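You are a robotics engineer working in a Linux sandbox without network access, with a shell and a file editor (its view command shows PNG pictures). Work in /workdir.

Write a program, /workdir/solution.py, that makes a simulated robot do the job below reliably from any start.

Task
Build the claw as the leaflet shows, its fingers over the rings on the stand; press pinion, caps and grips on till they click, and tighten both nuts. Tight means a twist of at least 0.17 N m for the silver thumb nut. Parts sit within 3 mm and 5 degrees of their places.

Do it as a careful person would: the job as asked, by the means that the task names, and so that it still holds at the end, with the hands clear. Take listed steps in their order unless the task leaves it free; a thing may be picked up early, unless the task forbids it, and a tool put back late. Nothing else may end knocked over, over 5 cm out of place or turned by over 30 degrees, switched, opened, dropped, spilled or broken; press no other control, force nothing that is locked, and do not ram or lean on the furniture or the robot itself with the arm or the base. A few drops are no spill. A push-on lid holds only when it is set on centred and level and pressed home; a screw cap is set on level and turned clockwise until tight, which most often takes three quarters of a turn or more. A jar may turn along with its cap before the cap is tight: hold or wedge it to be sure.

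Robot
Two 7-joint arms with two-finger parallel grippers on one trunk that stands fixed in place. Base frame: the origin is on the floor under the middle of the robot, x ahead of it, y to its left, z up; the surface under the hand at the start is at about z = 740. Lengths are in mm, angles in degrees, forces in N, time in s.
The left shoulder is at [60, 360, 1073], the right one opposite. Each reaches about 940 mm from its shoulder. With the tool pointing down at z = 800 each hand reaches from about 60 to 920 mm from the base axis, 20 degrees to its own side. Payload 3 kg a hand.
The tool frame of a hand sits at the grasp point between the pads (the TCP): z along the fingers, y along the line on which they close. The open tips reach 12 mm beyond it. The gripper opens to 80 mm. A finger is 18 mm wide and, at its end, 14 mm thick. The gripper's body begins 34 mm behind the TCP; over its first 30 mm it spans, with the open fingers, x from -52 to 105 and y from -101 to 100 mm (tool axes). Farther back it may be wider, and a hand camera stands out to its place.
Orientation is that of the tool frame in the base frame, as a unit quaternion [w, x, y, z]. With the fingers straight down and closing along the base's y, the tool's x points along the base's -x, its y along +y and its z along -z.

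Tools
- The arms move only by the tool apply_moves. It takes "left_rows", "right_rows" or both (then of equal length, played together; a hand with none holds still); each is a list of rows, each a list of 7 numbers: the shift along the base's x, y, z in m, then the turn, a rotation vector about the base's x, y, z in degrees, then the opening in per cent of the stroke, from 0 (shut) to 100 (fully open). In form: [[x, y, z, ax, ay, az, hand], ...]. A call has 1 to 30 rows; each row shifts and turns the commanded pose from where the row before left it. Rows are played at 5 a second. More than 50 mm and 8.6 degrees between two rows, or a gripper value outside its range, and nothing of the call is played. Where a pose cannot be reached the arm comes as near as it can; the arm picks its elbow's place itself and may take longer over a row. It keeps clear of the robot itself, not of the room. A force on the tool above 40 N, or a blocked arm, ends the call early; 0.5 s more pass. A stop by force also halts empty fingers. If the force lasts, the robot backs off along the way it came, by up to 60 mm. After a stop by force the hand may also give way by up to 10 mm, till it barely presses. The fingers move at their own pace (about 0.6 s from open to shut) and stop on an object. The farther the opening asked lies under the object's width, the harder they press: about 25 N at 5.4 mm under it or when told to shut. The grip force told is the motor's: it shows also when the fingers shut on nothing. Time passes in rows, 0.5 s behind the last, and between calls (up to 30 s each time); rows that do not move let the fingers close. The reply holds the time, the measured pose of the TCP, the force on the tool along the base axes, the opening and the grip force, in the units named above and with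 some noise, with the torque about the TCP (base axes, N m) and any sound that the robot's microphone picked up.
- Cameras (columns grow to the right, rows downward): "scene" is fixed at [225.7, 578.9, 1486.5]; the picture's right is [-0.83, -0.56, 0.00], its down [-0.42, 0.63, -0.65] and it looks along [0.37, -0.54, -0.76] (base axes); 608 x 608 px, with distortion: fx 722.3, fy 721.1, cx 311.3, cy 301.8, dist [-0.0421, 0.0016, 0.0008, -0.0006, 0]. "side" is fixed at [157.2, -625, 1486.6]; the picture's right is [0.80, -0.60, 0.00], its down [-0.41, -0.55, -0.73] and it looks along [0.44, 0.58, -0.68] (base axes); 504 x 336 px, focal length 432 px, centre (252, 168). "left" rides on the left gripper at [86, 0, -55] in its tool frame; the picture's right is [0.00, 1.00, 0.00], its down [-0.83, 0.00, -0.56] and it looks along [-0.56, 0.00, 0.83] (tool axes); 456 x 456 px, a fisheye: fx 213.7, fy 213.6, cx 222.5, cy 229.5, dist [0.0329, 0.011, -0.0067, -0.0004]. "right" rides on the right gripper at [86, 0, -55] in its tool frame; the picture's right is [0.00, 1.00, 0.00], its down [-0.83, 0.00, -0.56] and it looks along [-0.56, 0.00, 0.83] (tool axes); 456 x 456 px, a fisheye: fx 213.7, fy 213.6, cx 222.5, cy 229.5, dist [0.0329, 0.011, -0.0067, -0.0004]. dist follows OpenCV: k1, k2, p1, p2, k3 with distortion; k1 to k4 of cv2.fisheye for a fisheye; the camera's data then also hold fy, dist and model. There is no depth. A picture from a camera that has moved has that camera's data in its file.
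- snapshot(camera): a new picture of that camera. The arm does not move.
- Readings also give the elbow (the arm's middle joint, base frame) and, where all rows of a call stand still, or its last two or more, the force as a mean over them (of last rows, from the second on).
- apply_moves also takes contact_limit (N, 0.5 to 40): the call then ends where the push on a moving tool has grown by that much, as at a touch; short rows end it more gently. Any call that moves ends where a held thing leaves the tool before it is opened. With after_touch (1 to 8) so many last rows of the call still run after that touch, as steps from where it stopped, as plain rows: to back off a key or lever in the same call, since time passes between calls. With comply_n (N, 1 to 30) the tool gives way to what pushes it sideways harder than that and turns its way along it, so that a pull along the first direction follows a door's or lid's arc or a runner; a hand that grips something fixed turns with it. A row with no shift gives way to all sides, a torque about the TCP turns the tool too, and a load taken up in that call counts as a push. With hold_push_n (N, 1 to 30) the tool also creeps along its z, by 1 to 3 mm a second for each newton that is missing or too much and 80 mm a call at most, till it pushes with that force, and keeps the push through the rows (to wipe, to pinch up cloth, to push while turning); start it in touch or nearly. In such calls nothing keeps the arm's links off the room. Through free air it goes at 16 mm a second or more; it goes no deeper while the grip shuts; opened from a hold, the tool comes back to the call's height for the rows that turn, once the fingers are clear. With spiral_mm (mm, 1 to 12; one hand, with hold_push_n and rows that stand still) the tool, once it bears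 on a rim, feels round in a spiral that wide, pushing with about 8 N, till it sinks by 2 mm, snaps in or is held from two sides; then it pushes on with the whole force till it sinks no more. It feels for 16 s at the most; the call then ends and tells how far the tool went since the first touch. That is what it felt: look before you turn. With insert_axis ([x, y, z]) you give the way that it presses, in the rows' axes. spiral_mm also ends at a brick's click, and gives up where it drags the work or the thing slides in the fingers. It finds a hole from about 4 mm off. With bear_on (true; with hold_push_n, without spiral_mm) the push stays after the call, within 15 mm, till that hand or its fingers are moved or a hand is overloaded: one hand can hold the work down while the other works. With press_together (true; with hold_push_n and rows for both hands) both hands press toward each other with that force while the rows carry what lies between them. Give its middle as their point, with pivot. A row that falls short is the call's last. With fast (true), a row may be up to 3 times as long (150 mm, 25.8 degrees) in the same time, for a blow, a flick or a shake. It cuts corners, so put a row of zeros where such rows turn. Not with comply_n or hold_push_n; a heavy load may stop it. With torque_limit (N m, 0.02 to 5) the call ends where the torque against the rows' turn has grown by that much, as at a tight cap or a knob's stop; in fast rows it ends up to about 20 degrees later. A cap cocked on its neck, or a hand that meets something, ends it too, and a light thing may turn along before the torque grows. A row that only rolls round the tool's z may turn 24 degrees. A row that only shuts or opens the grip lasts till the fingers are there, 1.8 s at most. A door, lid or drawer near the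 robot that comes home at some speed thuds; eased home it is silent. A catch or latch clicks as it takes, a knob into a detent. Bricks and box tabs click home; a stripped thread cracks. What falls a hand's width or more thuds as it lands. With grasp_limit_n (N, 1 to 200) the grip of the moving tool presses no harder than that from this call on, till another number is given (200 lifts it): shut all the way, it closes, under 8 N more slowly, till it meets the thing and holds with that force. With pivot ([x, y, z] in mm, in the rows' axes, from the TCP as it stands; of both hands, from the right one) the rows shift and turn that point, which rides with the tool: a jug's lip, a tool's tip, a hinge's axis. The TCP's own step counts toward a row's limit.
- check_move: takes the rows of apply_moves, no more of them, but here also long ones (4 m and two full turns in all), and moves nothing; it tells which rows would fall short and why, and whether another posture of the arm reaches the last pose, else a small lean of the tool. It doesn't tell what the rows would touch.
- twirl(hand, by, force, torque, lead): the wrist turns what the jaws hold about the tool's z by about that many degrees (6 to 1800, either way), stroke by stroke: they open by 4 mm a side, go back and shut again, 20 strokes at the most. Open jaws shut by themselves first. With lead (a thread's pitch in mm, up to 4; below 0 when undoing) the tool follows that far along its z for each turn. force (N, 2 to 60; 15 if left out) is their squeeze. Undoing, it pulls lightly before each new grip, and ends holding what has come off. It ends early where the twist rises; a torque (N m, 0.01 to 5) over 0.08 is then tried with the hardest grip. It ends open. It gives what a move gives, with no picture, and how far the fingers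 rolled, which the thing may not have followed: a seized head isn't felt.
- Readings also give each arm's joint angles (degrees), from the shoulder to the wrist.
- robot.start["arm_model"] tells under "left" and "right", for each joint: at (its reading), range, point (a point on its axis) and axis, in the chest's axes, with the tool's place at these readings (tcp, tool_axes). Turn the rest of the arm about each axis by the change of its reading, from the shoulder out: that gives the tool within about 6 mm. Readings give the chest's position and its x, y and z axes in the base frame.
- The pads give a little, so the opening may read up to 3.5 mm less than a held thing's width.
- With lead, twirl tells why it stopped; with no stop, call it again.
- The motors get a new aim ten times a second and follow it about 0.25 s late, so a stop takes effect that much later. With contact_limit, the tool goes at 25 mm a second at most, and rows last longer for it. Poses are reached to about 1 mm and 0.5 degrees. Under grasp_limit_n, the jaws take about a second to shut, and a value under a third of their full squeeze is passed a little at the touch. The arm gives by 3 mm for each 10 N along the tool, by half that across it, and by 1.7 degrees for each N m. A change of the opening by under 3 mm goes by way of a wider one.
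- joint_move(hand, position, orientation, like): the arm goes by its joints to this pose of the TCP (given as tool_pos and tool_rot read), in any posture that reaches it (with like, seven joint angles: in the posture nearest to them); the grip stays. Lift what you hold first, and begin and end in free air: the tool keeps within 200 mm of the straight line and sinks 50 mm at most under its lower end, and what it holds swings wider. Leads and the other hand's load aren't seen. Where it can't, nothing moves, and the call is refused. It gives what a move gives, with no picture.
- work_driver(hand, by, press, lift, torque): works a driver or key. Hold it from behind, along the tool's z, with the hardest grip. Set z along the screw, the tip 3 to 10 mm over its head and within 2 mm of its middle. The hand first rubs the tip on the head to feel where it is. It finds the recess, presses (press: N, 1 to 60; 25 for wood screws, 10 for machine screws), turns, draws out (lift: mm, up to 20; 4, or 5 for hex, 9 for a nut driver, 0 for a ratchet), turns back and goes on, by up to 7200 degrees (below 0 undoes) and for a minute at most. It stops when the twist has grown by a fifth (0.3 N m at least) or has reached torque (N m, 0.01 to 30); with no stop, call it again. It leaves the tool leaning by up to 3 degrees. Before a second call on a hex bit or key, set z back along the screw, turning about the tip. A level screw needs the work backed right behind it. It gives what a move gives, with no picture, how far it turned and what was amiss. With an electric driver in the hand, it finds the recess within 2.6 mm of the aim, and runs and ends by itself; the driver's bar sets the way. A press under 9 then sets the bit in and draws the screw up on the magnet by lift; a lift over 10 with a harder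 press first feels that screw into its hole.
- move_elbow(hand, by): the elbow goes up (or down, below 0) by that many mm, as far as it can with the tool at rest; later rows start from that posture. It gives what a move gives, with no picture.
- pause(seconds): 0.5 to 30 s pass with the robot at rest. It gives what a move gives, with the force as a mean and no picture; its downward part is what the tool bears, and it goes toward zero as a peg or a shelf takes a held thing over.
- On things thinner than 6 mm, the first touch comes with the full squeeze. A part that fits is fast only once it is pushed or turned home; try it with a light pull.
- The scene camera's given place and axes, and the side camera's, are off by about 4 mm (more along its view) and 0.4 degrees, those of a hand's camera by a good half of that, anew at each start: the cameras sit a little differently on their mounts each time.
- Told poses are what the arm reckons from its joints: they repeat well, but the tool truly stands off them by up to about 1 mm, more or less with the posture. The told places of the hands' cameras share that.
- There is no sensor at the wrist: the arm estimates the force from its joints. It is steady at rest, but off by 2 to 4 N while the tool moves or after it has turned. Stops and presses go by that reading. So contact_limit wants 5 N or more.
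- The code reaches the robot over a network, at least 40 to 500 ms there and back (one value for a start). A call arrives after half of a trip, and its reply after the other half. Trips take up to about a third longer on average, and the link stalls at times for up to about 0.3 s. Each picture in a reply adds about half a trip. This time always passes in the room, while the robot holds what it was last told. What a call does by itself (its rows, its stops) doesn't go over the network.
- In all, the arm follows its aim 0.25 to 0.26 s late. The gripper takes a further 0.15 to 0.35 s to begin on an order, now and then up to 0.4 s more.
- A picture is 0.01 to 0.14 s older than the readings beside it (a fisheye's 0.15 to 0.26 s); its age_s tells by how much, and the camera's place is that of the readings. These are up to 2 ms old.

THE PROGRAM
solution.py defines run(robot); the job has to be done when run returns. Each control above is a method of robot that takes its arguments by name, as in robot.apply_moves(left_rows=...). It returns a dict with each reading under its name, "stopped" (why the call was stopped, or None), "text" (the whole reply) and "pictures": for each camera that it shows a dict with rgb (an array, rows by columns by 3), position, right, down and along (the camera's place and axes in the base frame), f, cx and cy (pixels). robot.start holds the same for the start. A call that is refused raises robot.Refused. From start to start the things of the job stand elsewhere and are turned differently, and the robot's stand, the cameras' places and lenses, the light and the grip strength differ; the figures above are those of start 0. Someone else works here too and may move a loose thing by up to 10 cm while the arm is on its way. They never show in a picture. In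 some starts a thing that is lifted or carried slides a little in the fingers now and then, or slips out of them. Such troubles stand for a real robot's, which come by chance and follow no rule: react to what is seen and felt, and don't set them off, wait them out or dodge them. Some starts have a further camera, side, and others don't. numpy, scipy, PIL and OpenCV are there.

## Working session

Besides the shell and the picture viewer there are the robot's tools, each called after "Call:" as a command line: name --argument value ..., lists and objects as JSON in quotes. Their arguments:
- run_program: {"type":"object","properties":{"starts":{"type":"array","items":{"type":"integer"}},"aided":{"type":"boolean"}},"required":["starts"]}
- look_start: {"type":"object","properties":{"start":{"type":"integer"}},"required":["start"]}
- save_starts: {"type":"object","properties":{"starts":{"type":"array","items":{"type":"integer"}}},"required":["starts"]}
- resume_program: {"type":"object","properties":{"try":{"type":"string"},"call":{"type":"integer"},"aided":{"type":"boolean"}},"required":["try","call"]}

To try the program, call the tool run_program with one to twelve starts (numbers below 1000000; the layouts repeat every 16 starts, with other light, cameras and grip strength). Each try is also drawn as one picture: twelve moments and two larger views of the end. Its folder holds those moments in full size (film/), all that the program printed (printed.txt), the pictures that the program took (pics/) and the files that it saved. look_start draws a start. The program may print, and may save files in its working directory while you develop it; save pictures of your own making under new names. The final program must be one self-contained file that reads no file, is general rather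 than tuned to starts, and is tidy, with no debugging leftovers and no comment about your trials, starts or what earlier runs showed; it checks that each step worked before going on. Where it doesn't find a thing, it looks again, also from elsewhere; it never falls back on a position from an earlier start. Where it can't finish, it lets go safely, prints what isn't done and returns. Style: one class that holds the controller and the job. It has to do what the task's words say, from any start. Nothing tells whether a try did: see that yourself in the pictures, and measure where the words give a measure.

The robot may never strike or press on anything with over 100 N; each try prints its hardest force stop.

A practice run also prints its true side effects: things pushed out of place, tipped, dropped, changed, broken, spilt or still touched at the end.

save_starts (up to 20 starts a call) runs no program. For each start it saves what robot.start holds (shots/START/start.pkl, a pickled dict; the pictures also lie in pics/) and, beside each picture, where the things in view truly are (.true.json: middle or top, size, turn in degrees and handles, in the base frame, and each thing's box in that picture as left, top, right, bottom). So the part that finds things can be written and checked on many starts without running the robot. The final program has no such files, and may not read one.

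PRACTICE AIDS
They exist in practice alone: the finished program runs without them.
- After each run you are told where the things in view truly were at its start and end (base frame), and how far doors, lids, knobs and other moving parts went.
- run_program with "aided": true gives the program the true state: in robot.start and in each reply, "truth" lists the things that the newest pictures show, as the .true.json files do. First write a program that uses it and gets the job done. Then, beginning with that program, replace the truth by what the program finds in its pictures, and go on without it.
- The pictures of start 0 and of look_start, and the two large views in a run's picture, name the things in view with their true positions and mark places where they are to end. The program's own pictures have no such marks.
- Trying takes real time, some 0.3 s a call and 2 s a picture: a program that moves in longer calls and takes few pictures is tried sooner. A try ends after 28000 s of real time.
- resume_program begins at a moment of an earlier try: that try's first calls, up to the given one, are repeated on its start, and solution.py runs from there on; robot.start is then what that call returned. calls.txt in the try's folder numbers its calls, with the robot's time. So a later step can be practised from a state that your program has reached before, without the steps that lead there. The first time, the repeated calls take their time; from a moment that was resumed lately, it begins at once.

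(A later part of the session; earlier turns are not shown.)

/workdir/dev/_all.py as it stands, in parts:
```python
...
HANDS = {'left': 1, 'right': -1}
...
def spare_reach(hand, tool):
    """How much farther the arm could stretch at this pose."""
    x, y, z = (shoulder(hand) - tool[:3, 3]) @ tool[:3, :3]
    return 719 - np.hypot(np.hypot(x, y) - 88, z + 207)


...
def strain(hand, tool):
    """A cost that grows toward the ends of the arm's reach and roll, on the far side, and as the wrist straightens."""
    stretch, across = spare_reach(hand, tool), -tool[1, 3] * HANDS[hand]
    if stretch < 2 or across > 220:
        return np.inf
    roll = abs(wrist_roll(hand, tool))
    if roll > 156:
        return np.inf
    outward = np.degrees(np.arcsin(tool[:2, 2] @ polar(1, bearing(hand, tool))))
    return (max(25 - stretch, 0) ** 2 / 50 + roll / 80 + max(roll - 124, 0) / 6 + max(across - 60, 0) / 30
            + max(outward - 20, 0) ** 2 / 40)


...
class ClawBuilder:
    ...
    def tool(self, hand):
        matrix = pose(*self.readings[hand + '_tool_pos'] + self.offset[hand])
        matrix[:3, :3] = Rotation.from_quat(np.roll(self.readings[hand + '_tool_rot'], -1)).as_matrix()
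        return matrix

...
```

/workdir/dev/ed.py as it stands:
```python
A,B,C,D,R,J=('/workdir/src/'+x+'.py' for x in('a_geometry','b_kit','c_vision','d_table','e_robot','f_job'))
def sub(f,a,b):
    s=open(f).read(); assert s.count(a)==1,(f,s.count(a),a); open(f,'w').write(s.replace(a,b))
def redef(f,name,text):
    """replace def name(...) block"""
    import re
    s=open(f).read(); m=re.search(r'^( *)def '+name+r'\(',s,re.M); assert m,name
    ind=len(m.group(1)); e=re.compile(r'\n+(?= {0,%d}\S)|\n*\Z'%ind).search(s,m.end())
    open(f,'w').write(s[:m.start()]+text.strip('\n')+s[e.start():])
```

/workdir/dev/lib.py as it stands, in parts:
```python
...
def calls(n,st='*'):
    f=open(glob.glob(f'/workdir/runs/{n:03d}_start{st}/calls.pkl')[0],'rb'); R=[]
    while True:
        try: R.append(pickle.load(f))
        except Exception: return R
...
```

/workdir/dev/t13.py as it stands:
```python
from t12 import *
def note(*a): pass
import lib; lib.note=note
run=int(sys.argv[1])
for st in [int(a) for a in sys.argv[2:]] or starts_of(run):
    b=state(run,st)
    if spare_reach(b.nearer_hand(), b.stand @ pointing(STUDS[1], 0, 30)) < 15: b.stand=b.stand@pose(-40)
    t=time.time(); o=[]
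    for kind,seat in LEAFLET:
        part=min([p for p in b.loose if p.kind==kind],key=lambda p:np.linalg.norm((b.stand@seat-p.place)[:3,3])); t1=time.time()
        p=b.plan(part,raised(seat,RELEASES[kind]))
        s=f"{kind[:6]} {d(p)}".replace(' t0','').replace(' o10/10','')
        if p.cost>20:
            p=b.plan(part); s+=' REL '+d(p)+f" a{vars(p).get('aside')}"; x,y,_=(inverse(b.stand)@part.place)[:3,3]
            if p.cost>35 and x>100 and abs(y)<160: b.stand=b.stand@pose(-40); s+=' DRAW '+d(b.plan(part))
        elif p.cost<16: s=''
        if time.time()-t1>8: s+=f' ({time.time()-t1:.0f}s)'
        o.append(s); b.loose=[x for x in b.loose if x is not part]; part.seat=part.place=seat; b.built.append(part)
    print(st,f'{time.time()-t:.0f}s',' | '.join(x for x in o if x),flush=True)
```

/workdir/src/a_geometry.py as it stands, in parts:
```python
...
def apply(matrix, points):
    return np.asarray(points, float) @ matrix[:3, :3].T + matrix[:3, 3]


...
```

```bash
cd /workdir/dev; python - <<'E'
from lib import *
for c in calls(23,0):
    if c['name']=='apply_moves':
        t=[l for l in c['reply']['text'].split('\n') if 'short' in l or 'reach' in l]
        if t: print(c['n'],t[0][:250])
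E
cat > /tmp/e6.py <<'E'
from ed import *
sub(R,"""    stretch, across = spare_reach(hand, tool), -tool[1, 3] * HANDS[hand]
""","""    stretch, across = spare_reach(hand, tool), max(-apply(tool, [(0, 0, 0), (0, 0, -207)])[:, 1] * HANDS[hand])
""")
E
PYTHONPATH=. python /tmp/e6.py; (python t13.py 21 > /tmp/p21.txt & sleep 2; python t13.py 17 66 68 70 74 76 79 > /tmp/p17.txt; wait); cat /tmp/p21.txt /tmp/p17.txt | cut -c1-330
```

```text
2 left hand out of reach, approached as far as the arm can: row 10 (row 10: joint 4 at its end (1 is at the shoulder); short by 17.0 mm and 1.0 degrees)
25 left hand out of reach, approached as far as the arm can: row 11 (row 11: the arm would meet the other arm; short by 7.0 mm and 0.0 degrees)
80 30s link 19l t15 |  (11s)
81 27s spacer 22r t25 REL 13r t15 o6/10 a0 (10s) | left f 89l o4/10 REL 14l t0 o10/10 a0
83 20s cap inf REL 28r t6 o10/10 a0 (8s)
85 26s nut inf REL 10r t27 o10/10 a0 | left f 104l t30 o4/10 REL 6l t0 o10/10 a0 | right  inf REL 23l t0 o10/10 a0
87 19s nut inf REL 11r t32 o10/10 a0
88 95s right  inf REL 5l t0 o10/10 a0 | cap 26r t20 o6/10 REL 11r t20 o10/10 a0 (9s) | grip 28r t30 REL 1r t5 o10/10 a0 (42s) | grip 17r t25 (21s)
89 31s spacer 105r t30 o4/10 REL 50r t20 o68/10 a-29.0 DRAW 19r t30 o10/10 | right  122l t35 o4/10 REL 8l t5 o10/10 a0
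91 61s spacer 101r t30 o4/10 REL 105r t30 o4/10 a0 DRAW 40r t20 o6/10 (16s) | cap 32r t30 o6/10 REL 19r t25 o10/10 a0 (25s) |  (8s)
93 72s nut inf REL 18r t10 o6/10 a0 | grip 21r t25 REL 0r t0 o10/10 a0 (23s) |  (32s)
94 66s link 110l t30 o4/10 REL 11l t5 o6/10 a0 | spacer 101l t30 o4/10 REL 63l t12 o10/10 a0 DRAW 11l t25 o10/10 (11s) | cap inf REL inf aNone (37s)
66 37s servo inf REL 36r t20 o60/10 a25.0 | nut inf REL 11r t27 o10/10 a0 | cap 27l t30 REL 17l t25 o10/10 a0 (20s)
68 37s link 94l t5 o4/10 REL 19l t0 o10/10 a0 | spacer 22r t25 REL 16r t20 o6/10 a0 (14s) | cap 27r t30 REL 26r t30 o10/10 a0
70 43s spacer 101l t30 o4/10 REL 105l t30 o4/10 a0 DRAW 46l t12 o10/10 (23s) | left f 104l t30 o4/10 REL 6l t0 o10/10 a0
74 96s servo inf REL 28r t30 o10/10 a0 | pinion 24l t25 REL 19l t20 o10/10 a0 | link inf REL 1l t0 o10/10 a0 (11s) | nut inf REL 0r t0 o10/10 a0 | left f 17l |  (12s) | grip 21r t30 REL 0r t0 o10/10 a0 (41s)
76 27s  (13s)
79 57s arm 23l t20 REL 7l t15 o10/10 a0 | link 90l o4/10 REL 12l t10 o6/10 a0 | spacer 20r t20 |  (16s) |  (10s)
```

```bash
cd /workdir && ls src dev && wc -l src/*.py && cat dev/t13.py
```

```text
dev:
_all.py
aid.py
ba.pkl
ba.py
ba2.py
ba3.py
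ba4.py
ba5.py
ba6.py
base.py
build.py
cam.py
cl.py
dr.sh
drops
drops.py
dry.py
e.py
e0.py
e1.py
ed.py
ev.sh
feel.py
ff.pkl
final_candidate.py
hh.pkl
jt.py
lg.sh
lib.py
lint.py
mm.pkl
mm6.pkl
n.py
pp.pkl
q.py
src_v1
src_v2
src_v3
src_v4
src_v5
src_v6
standcams.pkl
t1.py
t10.py
t11.py
t12.py
t13.py
t14.py
t15.py
t16.py
t17.py
t18.py
t19.py
t2.py
t20.py
t21.py
t22.py
t23.py
t24.py
t25.py
t26.py
t27.py
t28.py
t29.py
t3.py
t30.py
t31.py
t32.py
t33.py
t34.py
t35.py
t36.py
t37.py
t4.py
t5.py
t6.py
t7.py
t8.py
t9.py
tl.py
tune.py
two.sh
wrap.py
x1.py
x2.py
x3.py
x4.py
x5.py
x6.py
x7.py

src:
a_geometry.py
b_kit.py
c_vision.py
d_table.py
e_robot.py
f_job.py
   232 src/a_geometry.py
   180 src/b_kit.py
   226 src/c_vision.py
   359 src/d_table.py
   240 src/e_robot.py
   767 src/f_job.py
  2004 total
from t12 import *
def note(*a): pass
import lib; lib.note=note
run=int(sys.argv[1])
for st in [int(a) for a in sys.argv[2:]] or starts_of(run):
    b=state(run,st)
    if spare_reach(b.nearer_hand(), b.stand @ pointing(STUDS[1], 0, 30)) < 15: b.stand=b.stand@pose(-40)
    t=time.time(); o=[]
    for kind,seat in LEAFLET:
        part=min([p for p in b.loose if p.kind==kind],key=lambda p:np.linalg.norm((b.stand@seat-p.place)[:3,3])); t1=time.time()
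        p=b.plan(part,raised(seat,RELEASES[kind]))
        s=f"{kind[:6]} {d(p)}".replace(' t0','').replace(' o10/10','')
        if p.cost>20:
            p=b.plan(part); s+=' REL '+d(p)+f" a{vars(p).get('aside')}"; x,y,_=(inverse(b.stand)@part.place)[:3,3]
            if p.cost>35 and x>100 and abs(y)<160: b.stand=b.stand@pose(-40); s+=' DRAW '+d(b.plan(part))
        elif p.cost<16: s=''
        if time.time()-t1>8: s+=f' ({time.time()-t1:.0f}s)'
        o.append(s); b.loose=[x for x in b.loose if x is not part]; part.seat=part.place=seat; b.built.append(part)
    print(st,f'{time.time()-t:.0f}s',' | '.join(x for x in o if x),flush=True)
```

```bash
cd /workdir && cat src/f_job.py | sed -n 1,400p
```

```text
# ---------------------------------------------------------------- the job

TRANSIT = DECK + 75
DRAW = 40
TRIES = 10
# The wrist's turn in one stroke, and how far a nut sinks for each degree.
STROKE, LEAD = 240, 0.8 / 360
# The twist in N m asked of a nut, well over the 0.17 due as it reads roughly, and less each time that the jaws slip.
TWISTS = np.linspace(0.38, 0.22, 10)
# The share of a thing's outline that has to show for it to count as seen.
SEEN = 0.28
# The scores from which something on the table is surely a part, and from which it is worth a closer look.
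SURE, FAINT = 0.33, 0.15
# Where the left hand stops to look at the table, with the right one 480 mm beside it.
SWEEPS = [[(505, 360), (645, 360), (780, 360), (780, 120), (645, 120), (505, 120)],
          [(x, y) for y, row in ((120, 1), (300, -1), (480, 1)) for x in (430, 575, 720)[::row]]]


class Setback(Exception):
    """A step did not go as planned."""


class ClawBuilder:
    """Drives the two arms and builds the claw with them."""

    def __init__(self, robot):
        self.robot = robot
        self.readings = dict(robot.start)
        self.mount = dict.fromkeys(HANDS, MOUNT)
        self.offset = dict.fromkeys(HANDS, np.zeros(3))
        self.opening = {hand: self.width(hand) for hand in HANDS}
        self.push = dict.fromkeys(HANDS, 0.0)
        self.wood = {}
        self.stand = self.leaflet = self.carry = None
        self.trays, self.loose, self.built, self.misses, self.doubts = [], [], [], [], []
        self.clicked = self.drawn = self.stirred = self.done = False

    # ------------------------------------------------------------ readings and moves

    def call(self, control, **arguments):
        try:
            reply = getattr(self.robot, control)(**arguments)
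        except self.robot.Refused as refusal:
            raise Setback(f'{control} was refused: {refusal}') from refusal
        self.readings.update(reply)
        self.clicked |= 'snap' in str(reply.get('heard'))
        return reply

    def tool(self, hand):
        matrix = pose(*self.readings[hand + '_tool_pos'] + self.offset[hand])
        matrix[:3, :3] = Rotation.from_quat(np.roll(self.readings[hand + '_tool_rot'], -1)).as_matrix()
        return matrix

    def width(self, hand):
        return self.readings[hand + '_gripper_width']

    def row(self, hand, shift=(0, 0, 0), turn=(0, 0, 0)):
        return np.r_[np.divide(shift, 1000), turn, np.clip(self.opening[hand] / 0.8, 0, 100)].tolist()

    def rows(self, hand, here, goal, step=45.0):
        """Rows that lead the tool from one pose to another, and one that lets it come to rest."""
        start, end, rows = coordinates(hand, here), coordinates(hand, goal), []
        count = int(max(np.linalg.norm((end - start)[:3]) / step, np.linalg.norm((end - start)[3:]) / 8)) + 1
        for values in np.linspace(start, end, count + 1)[1:]:
            there = from_coordinates(values)
            turn = untwist(there @ inverse(here))[3:]
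            parts = int(np.linalg.norm(turn) / 8.55) + 1
            rows += [self.row(hand, (there - here)[:3, 3] / parts, turn / parts)] * parts
            here = there
        return rows + [self.row(hand)]

    def play(self, rows, **options):
        """Plays each hand's rows together; returns whether a limit that was asked for ended them."""
        count = max(map(len, rows.values()))
        rows = {hand + '_rows': own + [self.row(hand)] * (count - len(own)) for hand, own in rows.items()}
        for first in range(0, count, 30):
            batch = {name: own[first:first + 30] for name, own in rows.items()}
            reply = self.call('apply_moves', **batch, **options)
            if reply['stopped'] or 'out of reach' in reply['text']:
                break
        if reply['stopped'] and 'asked' not in reply['stopped']:
            raise Setback(reply['stopped'])
        return bool(reply['stopped'])

    def move(self, hand, *goals, step=45.0, rest=2, **options):
        """Leads the tool through the goals, taking back the push that the last move has left."""
        starts, self.push[hand] = (raised(self.tool(hand), -self.push[hand]),) + goals, 0.0
        rows = [row for here, goal in zip(starts, goals) for row in self.rows(hand, here, goal, step)]
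        return self.play({hand: rows + [self.row(hand)] * rest}, **options)

    def sink(self, hand, goal, step=2.5):
        """Lowers the tool to the goal, or till it bears on something; returns how far it stays above the goal."""
        while True:
            before = self.tool(hand)[2, 3]
            stopped = self.move(hand, goal, step=step, rest=1, contact_limit=14)
            above = self.tool(hand)[2, 3] - goal[2, 3]
            if not stopped or above < 1 or before - self.tool(hand)[2, 3] < 1:
                self.push[hand] = above if above > 0.7 and not stopped else 0.0
                return above
            goal = raised(self.tool(hand), -above)

    def steer(self, hand, goal, height, share=0.6):
        """A pose at this height over the goal. It mends just a share of the tool's miss, as short moves overshoot."""
        return pose(*(raised(goal, height) - self.tool(hand))[:3, 3] * (share, share, 1)) @ self.tool(hand)

    def roll(self, hand, by, shift=(0, 0, 0), step=23.0, **options):
        """Turns the upright tool about its own axis, clockwise below 0."""
        count = int(abs(by) / step) + 1
        rows = [self.row(hand, np.divide(shift, count), (0, 0, by / count))] * count
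        return self.play({hand: rows + [self.row(hand)] * 2}, **options)

    def jaws(self, hand, opening, squeeze=200):
        self.opening[hand] = opening
        self.play({hand: [self.row(hand)] * 2}, grasp_limit_n=squeeze)

    def let_go(self, hand, opening=0.0):
        """Eases the push, opens the jaws and lifts them clear."""
        self.carry = None
        if self.push[hand] > 1.3:
            self.move(hand, raised(self.tool(hand), -0.5), rest=0)
        self.jaws(hand, max(opening, self.width(hand) + 3.3))
        self.move(hand, raised(self.tool(hand), 12), raised(self.tool(hand), 45), step=12)

    def travel(self, hand, goal):
        """Goes over all things on the table to the goal, once the other hand has made room."""
        self.park(*HANDS.keys() - {hand})
        self.raise_elbow(hand)
        self.move(hand, *self.way(hand, goal))
        if np.abs(untwist(inverse(goal) @ self.tool(hand))).max() > 4:
            raise Setback(f'the {hand} hand fell short of its goal')

    def way(self, hand, goal):
        """Poses that lead up, across and down to the goal, clear of the leaflet."""
        up, over = (raised(tool, max(TRANSIT - tool[2, 3], 0)) for tool in (self.tool(hand), goal))
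        between = map(from_coordinates, np.linspace(coordinates(hand, up), coordinates(hand, over), 16))
        if not self.leaflet or min(clearance(hand, raised(tool, -20), [self.leaflet]) for tool in between) > 5:
            return [up, over, goal]
        back = [pose(min(self.leaflet[1][0, 3] - 110 - tool[0, 3], 0)) @ tool for tool in (up, over)]
        return [up, *back, over, goal]

    def park(self, hand):
        goal = pointing(480, 400 * HANDS[hand], 1000)
        if distance(goal, self.tool(hand)) > 60:
            self.raise_elbow(hand)
            self.move(hand, *self.way(hand, goal)[:-1], rest=0)

    def raise_elbow(self, hand):
        """Lifts an elbow that has begun to sink to the side, where the forearm would sweep the room."""
        if abs(self.readings[hand + '_joint angles'][2]) > 25:
            with suppress(Setback):
                self.call('move_elbow', hand=hand, by=300)

    def unwind(self, hand):
        """Gives an arm whose shoulder or wrist has wound itself up its first posture back."""
        joints, goal = np.abs(self.readings[hand + '_joint angles']), pointing(600, 130 * HANDS[hand], 1000)
        if joints[2] > 80 or joints[4] > 125:
            with suppress(Setback):
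                self.travel(hand, goal)
            note('unwind', self.readings[hand + '_joint angles'])
            with suppress(Setback):
                self.call('joint_move', hand=hand, position=goal[:3, 3].tolist(), orientation=[0, 0, 1, 0],
                          like=list(self.robot.start[hand + '_joint angles']))
            note('unwound', self.readings[hand + '_joint angles'])

    # ------------------------------------------------------------ looking over the table

    def look(self, hand):
        lens = self.call('snapshot', camera=hand)['pictures'][hand]
        rgb, tool = lens['rgb'].astype(np.float32), self.tool(hand)
        return SimpleNamespace(rgb=rgb, grain=grain(rgb, 0.02), lens=lens, hand=hand, tool=tool,
                               camera=tool @ self.mount[hand], width=self.width(hand), wood=self.wood.get(hand))

    def sweep(self, stops):
        """Pictures of the whole table from both hands."""
        views = []
        for hand in HANDS:
            self.park(hand)
            if not self.carry:
                self.opening[hand] = 80
        for x, y in stops:
            goals = {'left': pointing(x, y, TABLE + 195), 'right': pointing(x, y - 480, TABLE + 195)}
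            self.play({hand: self.rows(hand, self.tool(hand), goals[hand]) + [self.row(hand)] * 2 for hand in HANDS})
            views += [self.look(hand) for hand in HANDS]
        return views

    def overlooks(self, hand):
        """Close pictures of the stand from three sides, each taken when it is asked for."""
        for yaw in (0, -80, -160):
            self.opening[hand] = 80
            self.travel(hand, in_reach(hand, self.stand @ pointing(70 + 0.42 * yaw, 0, 76, yaw * HANDS[hand])))
            yield self.look(hand)

    def calibrate(self, hand, views):
        """Finds the camera's mount from the jaws and from the stand seen from three sides; corrects the views."""
        close, mount = list(self.overlooks(hand)), self.mount[hand]
        for _ in range(2):
            mount, stand = tune_mount(close, fit_mount(views + close, mount), self.stand)
        if hand == 'left':
            self.stand = raised(stand, DECK - stand[2, 3])
        shift = (self.stand - stand)[:3, 3]
        self.mount[hand], self.offset[hand] = mount, self.offset[hand] + shift
        note('mount', hand, untwist(inverse(MOUNT) @ mount), 'offset', shift)
        for view in views:
            view.tool = pose(*shift) @ view.tool
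            view.camera = view.tool @ mount

    def survey(self):
        """Calibrates both cameras and finds everything on the table."""
        views = []
        for stops in SWEEPS:
            views += self.sweep(stops)
            whiten(views)
            own = {hand: [view for view in views if view.hand == hand] for hand in HANDS}
            for hand in HANDS:
                self.mount[hand], self.wood[hand] = fit_mount(own[hand], MOUNT), own[hand][0].wood
            for view in views:
                view.camera = view.tool @ self.mount[view.hand]
            self.stand, share = find_stand(views, find_trays(views))
            if share > SEEN:
                break
        else:
            raise Setback('the stand is not to be seen')
        for hand in HANDS:
            self.calibrate(hand, own[hand])
        self.trays = find_trays(views)
        self.leaflet = SHAPES['easel'], find_leaflet(views, self.stand) @ pose(roll=90)
        keep('setup', (self.mount, self.offset, self.wood, self.stand, [place for _, place in self.trays], self.leaflet[1]))
        self.adopt(find_parts(views, self.relief(), self.missing(), TABLE, upright=True), FAINT)

    def work(self, but=None):
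        """The stand and the parts on it."""
        return [(SHAPES['stand'], self.stand)] + solids([part for part in self.built if part is not but], self.stand)

    def relief(self, parts=()):
        relief = relief_of(self.trays + self.work() + solids(parts))
        paint(relief, apply(self.leaflet[1] @ pose(roll=-90), level(box(0, 400, -215, 215), 0)), TABLE + 250)
        return relief

    def missing(self):
        return Counter(kind for kind, _ in LEAFLET[len(self.built):]) - Counter(part.kind for part in self.loose)

    def spot(self, views, *floors):
        """All that may be a missing part on ground of these heights."""
        note('stock', dict(self.missing()), floors)
        keep('stock', (len(views), self.stand, self.built, self.loose, floors))
        return [part for floor in floors for part in find_parts(views, self.relief(), self.missing(), floor)]

    def adopt(self, found, due):
        """Adds the likeliest finds to the known loose parts; what was looked at in vain before counts for less."""
        def worth(part):
            same = [other for other in self.doubts
                    if other.kind == part.kind and np.linalg.norm(middle_of(other) - middle_of(part)) < 8]
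            return part.score * 0.75 ** sum(1 + (lean(part.place @ inverse(other.place)) < 20) for other in same)

        for part in sorted(found, key=lambda part: -worth(part) * len(SHAPES[part.kind].points) ** 0.25):
            apart = gap(apply(part.place, inside_of(part.kind)), solids(self.loose) + self.work()[1:]) > -1
            if apart and worth(part) > due and part.kind in self.missing():
                self.loose.append(part)
                note('  found', part.kind, middle_of(part).round(), part.share, part.score, 'lean', lean(part.place)) if self.built or part.score < 0.3 or lean(part.place) > 1 else 0

    def look_round(self, hand, point):
        """Pictures of the surroundings of a point."""
        self.opening[hand], views = 80, []
        for x, y in ((100, 10), (20, -50), (-10, 45)):
            self.travel(hand, in_reach(hand, pointing(np.clip(point[0] + x, 350, 780), point[1] + y, TABLE + 180)))
            views.append(self.look(hand))
        return views

    def searches(self, kind, hand, point):
        """Finds from ever more places: round where a hand has lost a part, the table, the stand, and the table anew."""
        def tumbled(near):
            loose, built = ([part for part in parts if COLOURS[part.kind] == COLOURS[kind]]
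                            for parts in (self.loose, self.built))
            return find_tumbled(views, self.relief(self.loose), kind, near, solids(loose) + solids(built, self.stand))

        if hand:
            views = self.look_round(hand, point)
            keep('point', point)
            close = [part for part in self.spot(views, TABLE) if np.hypot(*(middle_of(part) - point)[:2]) < 180]
            yield close + tumbled(point)
        yield self.spot(self.sweep(SWEEPS[0]), TABLE)
        views = list(self.overlooks(self.nearer_hand()))
        yield self.spot(views, TABLE + 12, DECK - 1, DECK + 7, DECK + 14) + tumbled(apply(self.stand, (45, 0, 0)))
        yield self.spot(self.sweep(SWEEPS[1]), TABLE)

    def seek(self, kind, hand=None, point=None):
        """Searches till one more part of this kind is surely found; failing that, it makes do with the likeliest."""
        lacking, found = self.missing()[kind], []
        for more in self.searches(kind, hand, point):
            found += [part for part in more if part.kind == kind]
            self.adopt(more, SURE)
            if self.missing()[kind] < lacking:
                return
        self.adopt(found, FAINT)

    def find(self, kind):
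        """The loose parts of this kind that are still trusted; where there is none, it looks again."""
        def known():
            return [part for part in self.loose if part.kind == kind]

        for part in known():
            if part.score < FAINT:
                self.forget(part)
        if not known():
            self.seek(kind)
        if not known():
            self.doubts = []
            raise Setback(f'no {kind} is to be seen')
        return known()

    def forget(self, part):
        self.loose = [other for other in self.loose if other is not part]
        self.doubts.append(part)

    def nearer_hand(self):
        return 'left' if self.stand[1, 3] > 0 else 'right'

    # ------------------------------------------------------------ looking closely

    def see_loose(self, part, hand, reach, sure):
        """Finds the exact place of a loose part; one that has gone is forgotten and looked for round about.

        Half the outline will do for a small part that is sure to be just there, as the hand's shadow hides edges.
        """
        if hidden(part, self.tool(hand), self.work()):
            return
        view, places = self.look(hand), lyings(self.relief(), part.kind, part.rest) + [part.place]
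        seen = fit_part([view], part.kind, part.rest, places, reach, self.work())
        if part.kind in PLAIN and seen.share < 2 * SEEN:
            rival = fit_overturned(view, part)
            seen = rival if rival.share > max(1.25 * seen.share, 1.3 * SEEN) else seen
        if part.kind in ('cap', 'grip') and seen.share > SEEN and shows_hole(view, seen):
            seen.place = seen.rest = seen.place @ pose(z=SHAPES[part.kind].prisms[-1].high, pitch=180)
        note('  loose', untwist(inverse(part.place) @ seen.place), seen.share, seen.score)
        keep('loose', (part.kind, seen.place, seen.share))
        same = distance(part.place, seen.place) < 3.5 and lean(inverse(part.place) @ seen.place) < 9
        if seen.share < (SEEN / 2 if sure and same and PERIODS[part.kind] < 180 else SEEN):
            self.forget(part)
            self.seek(part.kind, hand, middle_of(part))
            raise Setback(f'the {part.kind} is not where it was seen')
        part.place, part.rest = seen.place, seen.rest
        if not same:
            raise Setback(f'the {part.kind} lies otherwise than it seemed')

    def see_held(self, view):
        """Finds where the carried part sits in the jaws, between which it may have slid and tipped."""
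        kind, held = self.carry.part.kind, self.carry.held
        seen, share = fit_held(view, kind, held)
        note('  held', untwist(seen @ inverse(held)), share, 'w', view.width)
        keep('held', (kind, view.tool @ held, view.tool @ seen, share))
        if share < 0.7 * SEEN or abs(view.width + 1 - self.carry.width) > 2.5:
            raise Setback(f'the {kind} has shifted in the jaws')
        return seen

    def see_stand(self, view, others=()):
        """Finds the exact place of the stand; if it has been moved far, it is looked for on the whole table."""
        shape, others = SHAPES['stand'], self.work()[1:] + list(others)
        for shifts, yaws, due in (([0], [0], 1.3 * SEEN), ((-9, 0, 9), range(-6, 7), SEEN)):
            places = [self.stand @ pose(x, y, 0, yaw) for x, y, yaw in product(shifts, shifts, yaws)]
            starts = self.stand, search([view], shape, places, lattice(4.5, 0.5), others)[0][1]
            fits = [refine([view], shape, start, (2, 2, 0.3, 0, 0, 1), others, raised(start, DECK - start[2, 3]))
                    for start in starts]
            place, share = max(fits, key=lambda fit: fit[1])
            note('  stand', untwist(inverse(self.stand) @ place)[[0, 1, 5]], 'z', place[2, 3] - DECK, share)
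            if share > due:
                self.stand = place
                keep('stand', place)
                return
        place, share = find_stand(self.sweep(SWEEPS[0]), self.trays)
        if share > SEEN:
            self.stand = place
        raise Setback('the stand is not where it was')

    def see_built(self, view, part, others=()):
        """Finds how a part on the stand lies within its play; returns the share of its outline that shows, or 0."""
        (shift, rise, turn), shape = PLAY[part.kind], SHAPES[part.kind]
        others = self.work(part)[1:] + list(others)
        for reach, due in ((5, SEEN), (30, 1.5 * SEEN))[:1 if self.carry else 2]:
            places = [self.stand @ place for place in leeway(part, reach)]
            start = search([view], shape, places, lattice(2 * shift, 0.5), others)[0][1]
            prior = min(places, key=lambda place: np.linalg.norm(untwist(inverse(place) @ start)))
            seen, share = refine([view], shape, start, (shift, shift, rise, 0, 0, turn), others, prior)
            note('  built', part.kind, untwist(inverse(self.stand @ part.seat) @ seen)[[0, 1, 2, 5]], share)
            keep('built', (part.kind, seen, share))
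            if share > due:
                part.place = inverse(self.stand) @ seen
                return share
        return 0

    def see_seated(self, view, part):
        """Whether a part is on its seat. A bare pin looks like a cap, and a fallen bar may lie just beside its pins."""
        share = self.see_built(view, part)
        if part.kind == 'cap':
            return share > 0 and colour_match([view], 'cap', self.stand @ part.place) > 0.3
        if part.kind in BARS + FINGERS and self.stirred:
            return share > 1.8 * SEEN and distance(part.place, part.seat) < 6
        return share > 0

    # ------------------------------------------------------------ carrying
```

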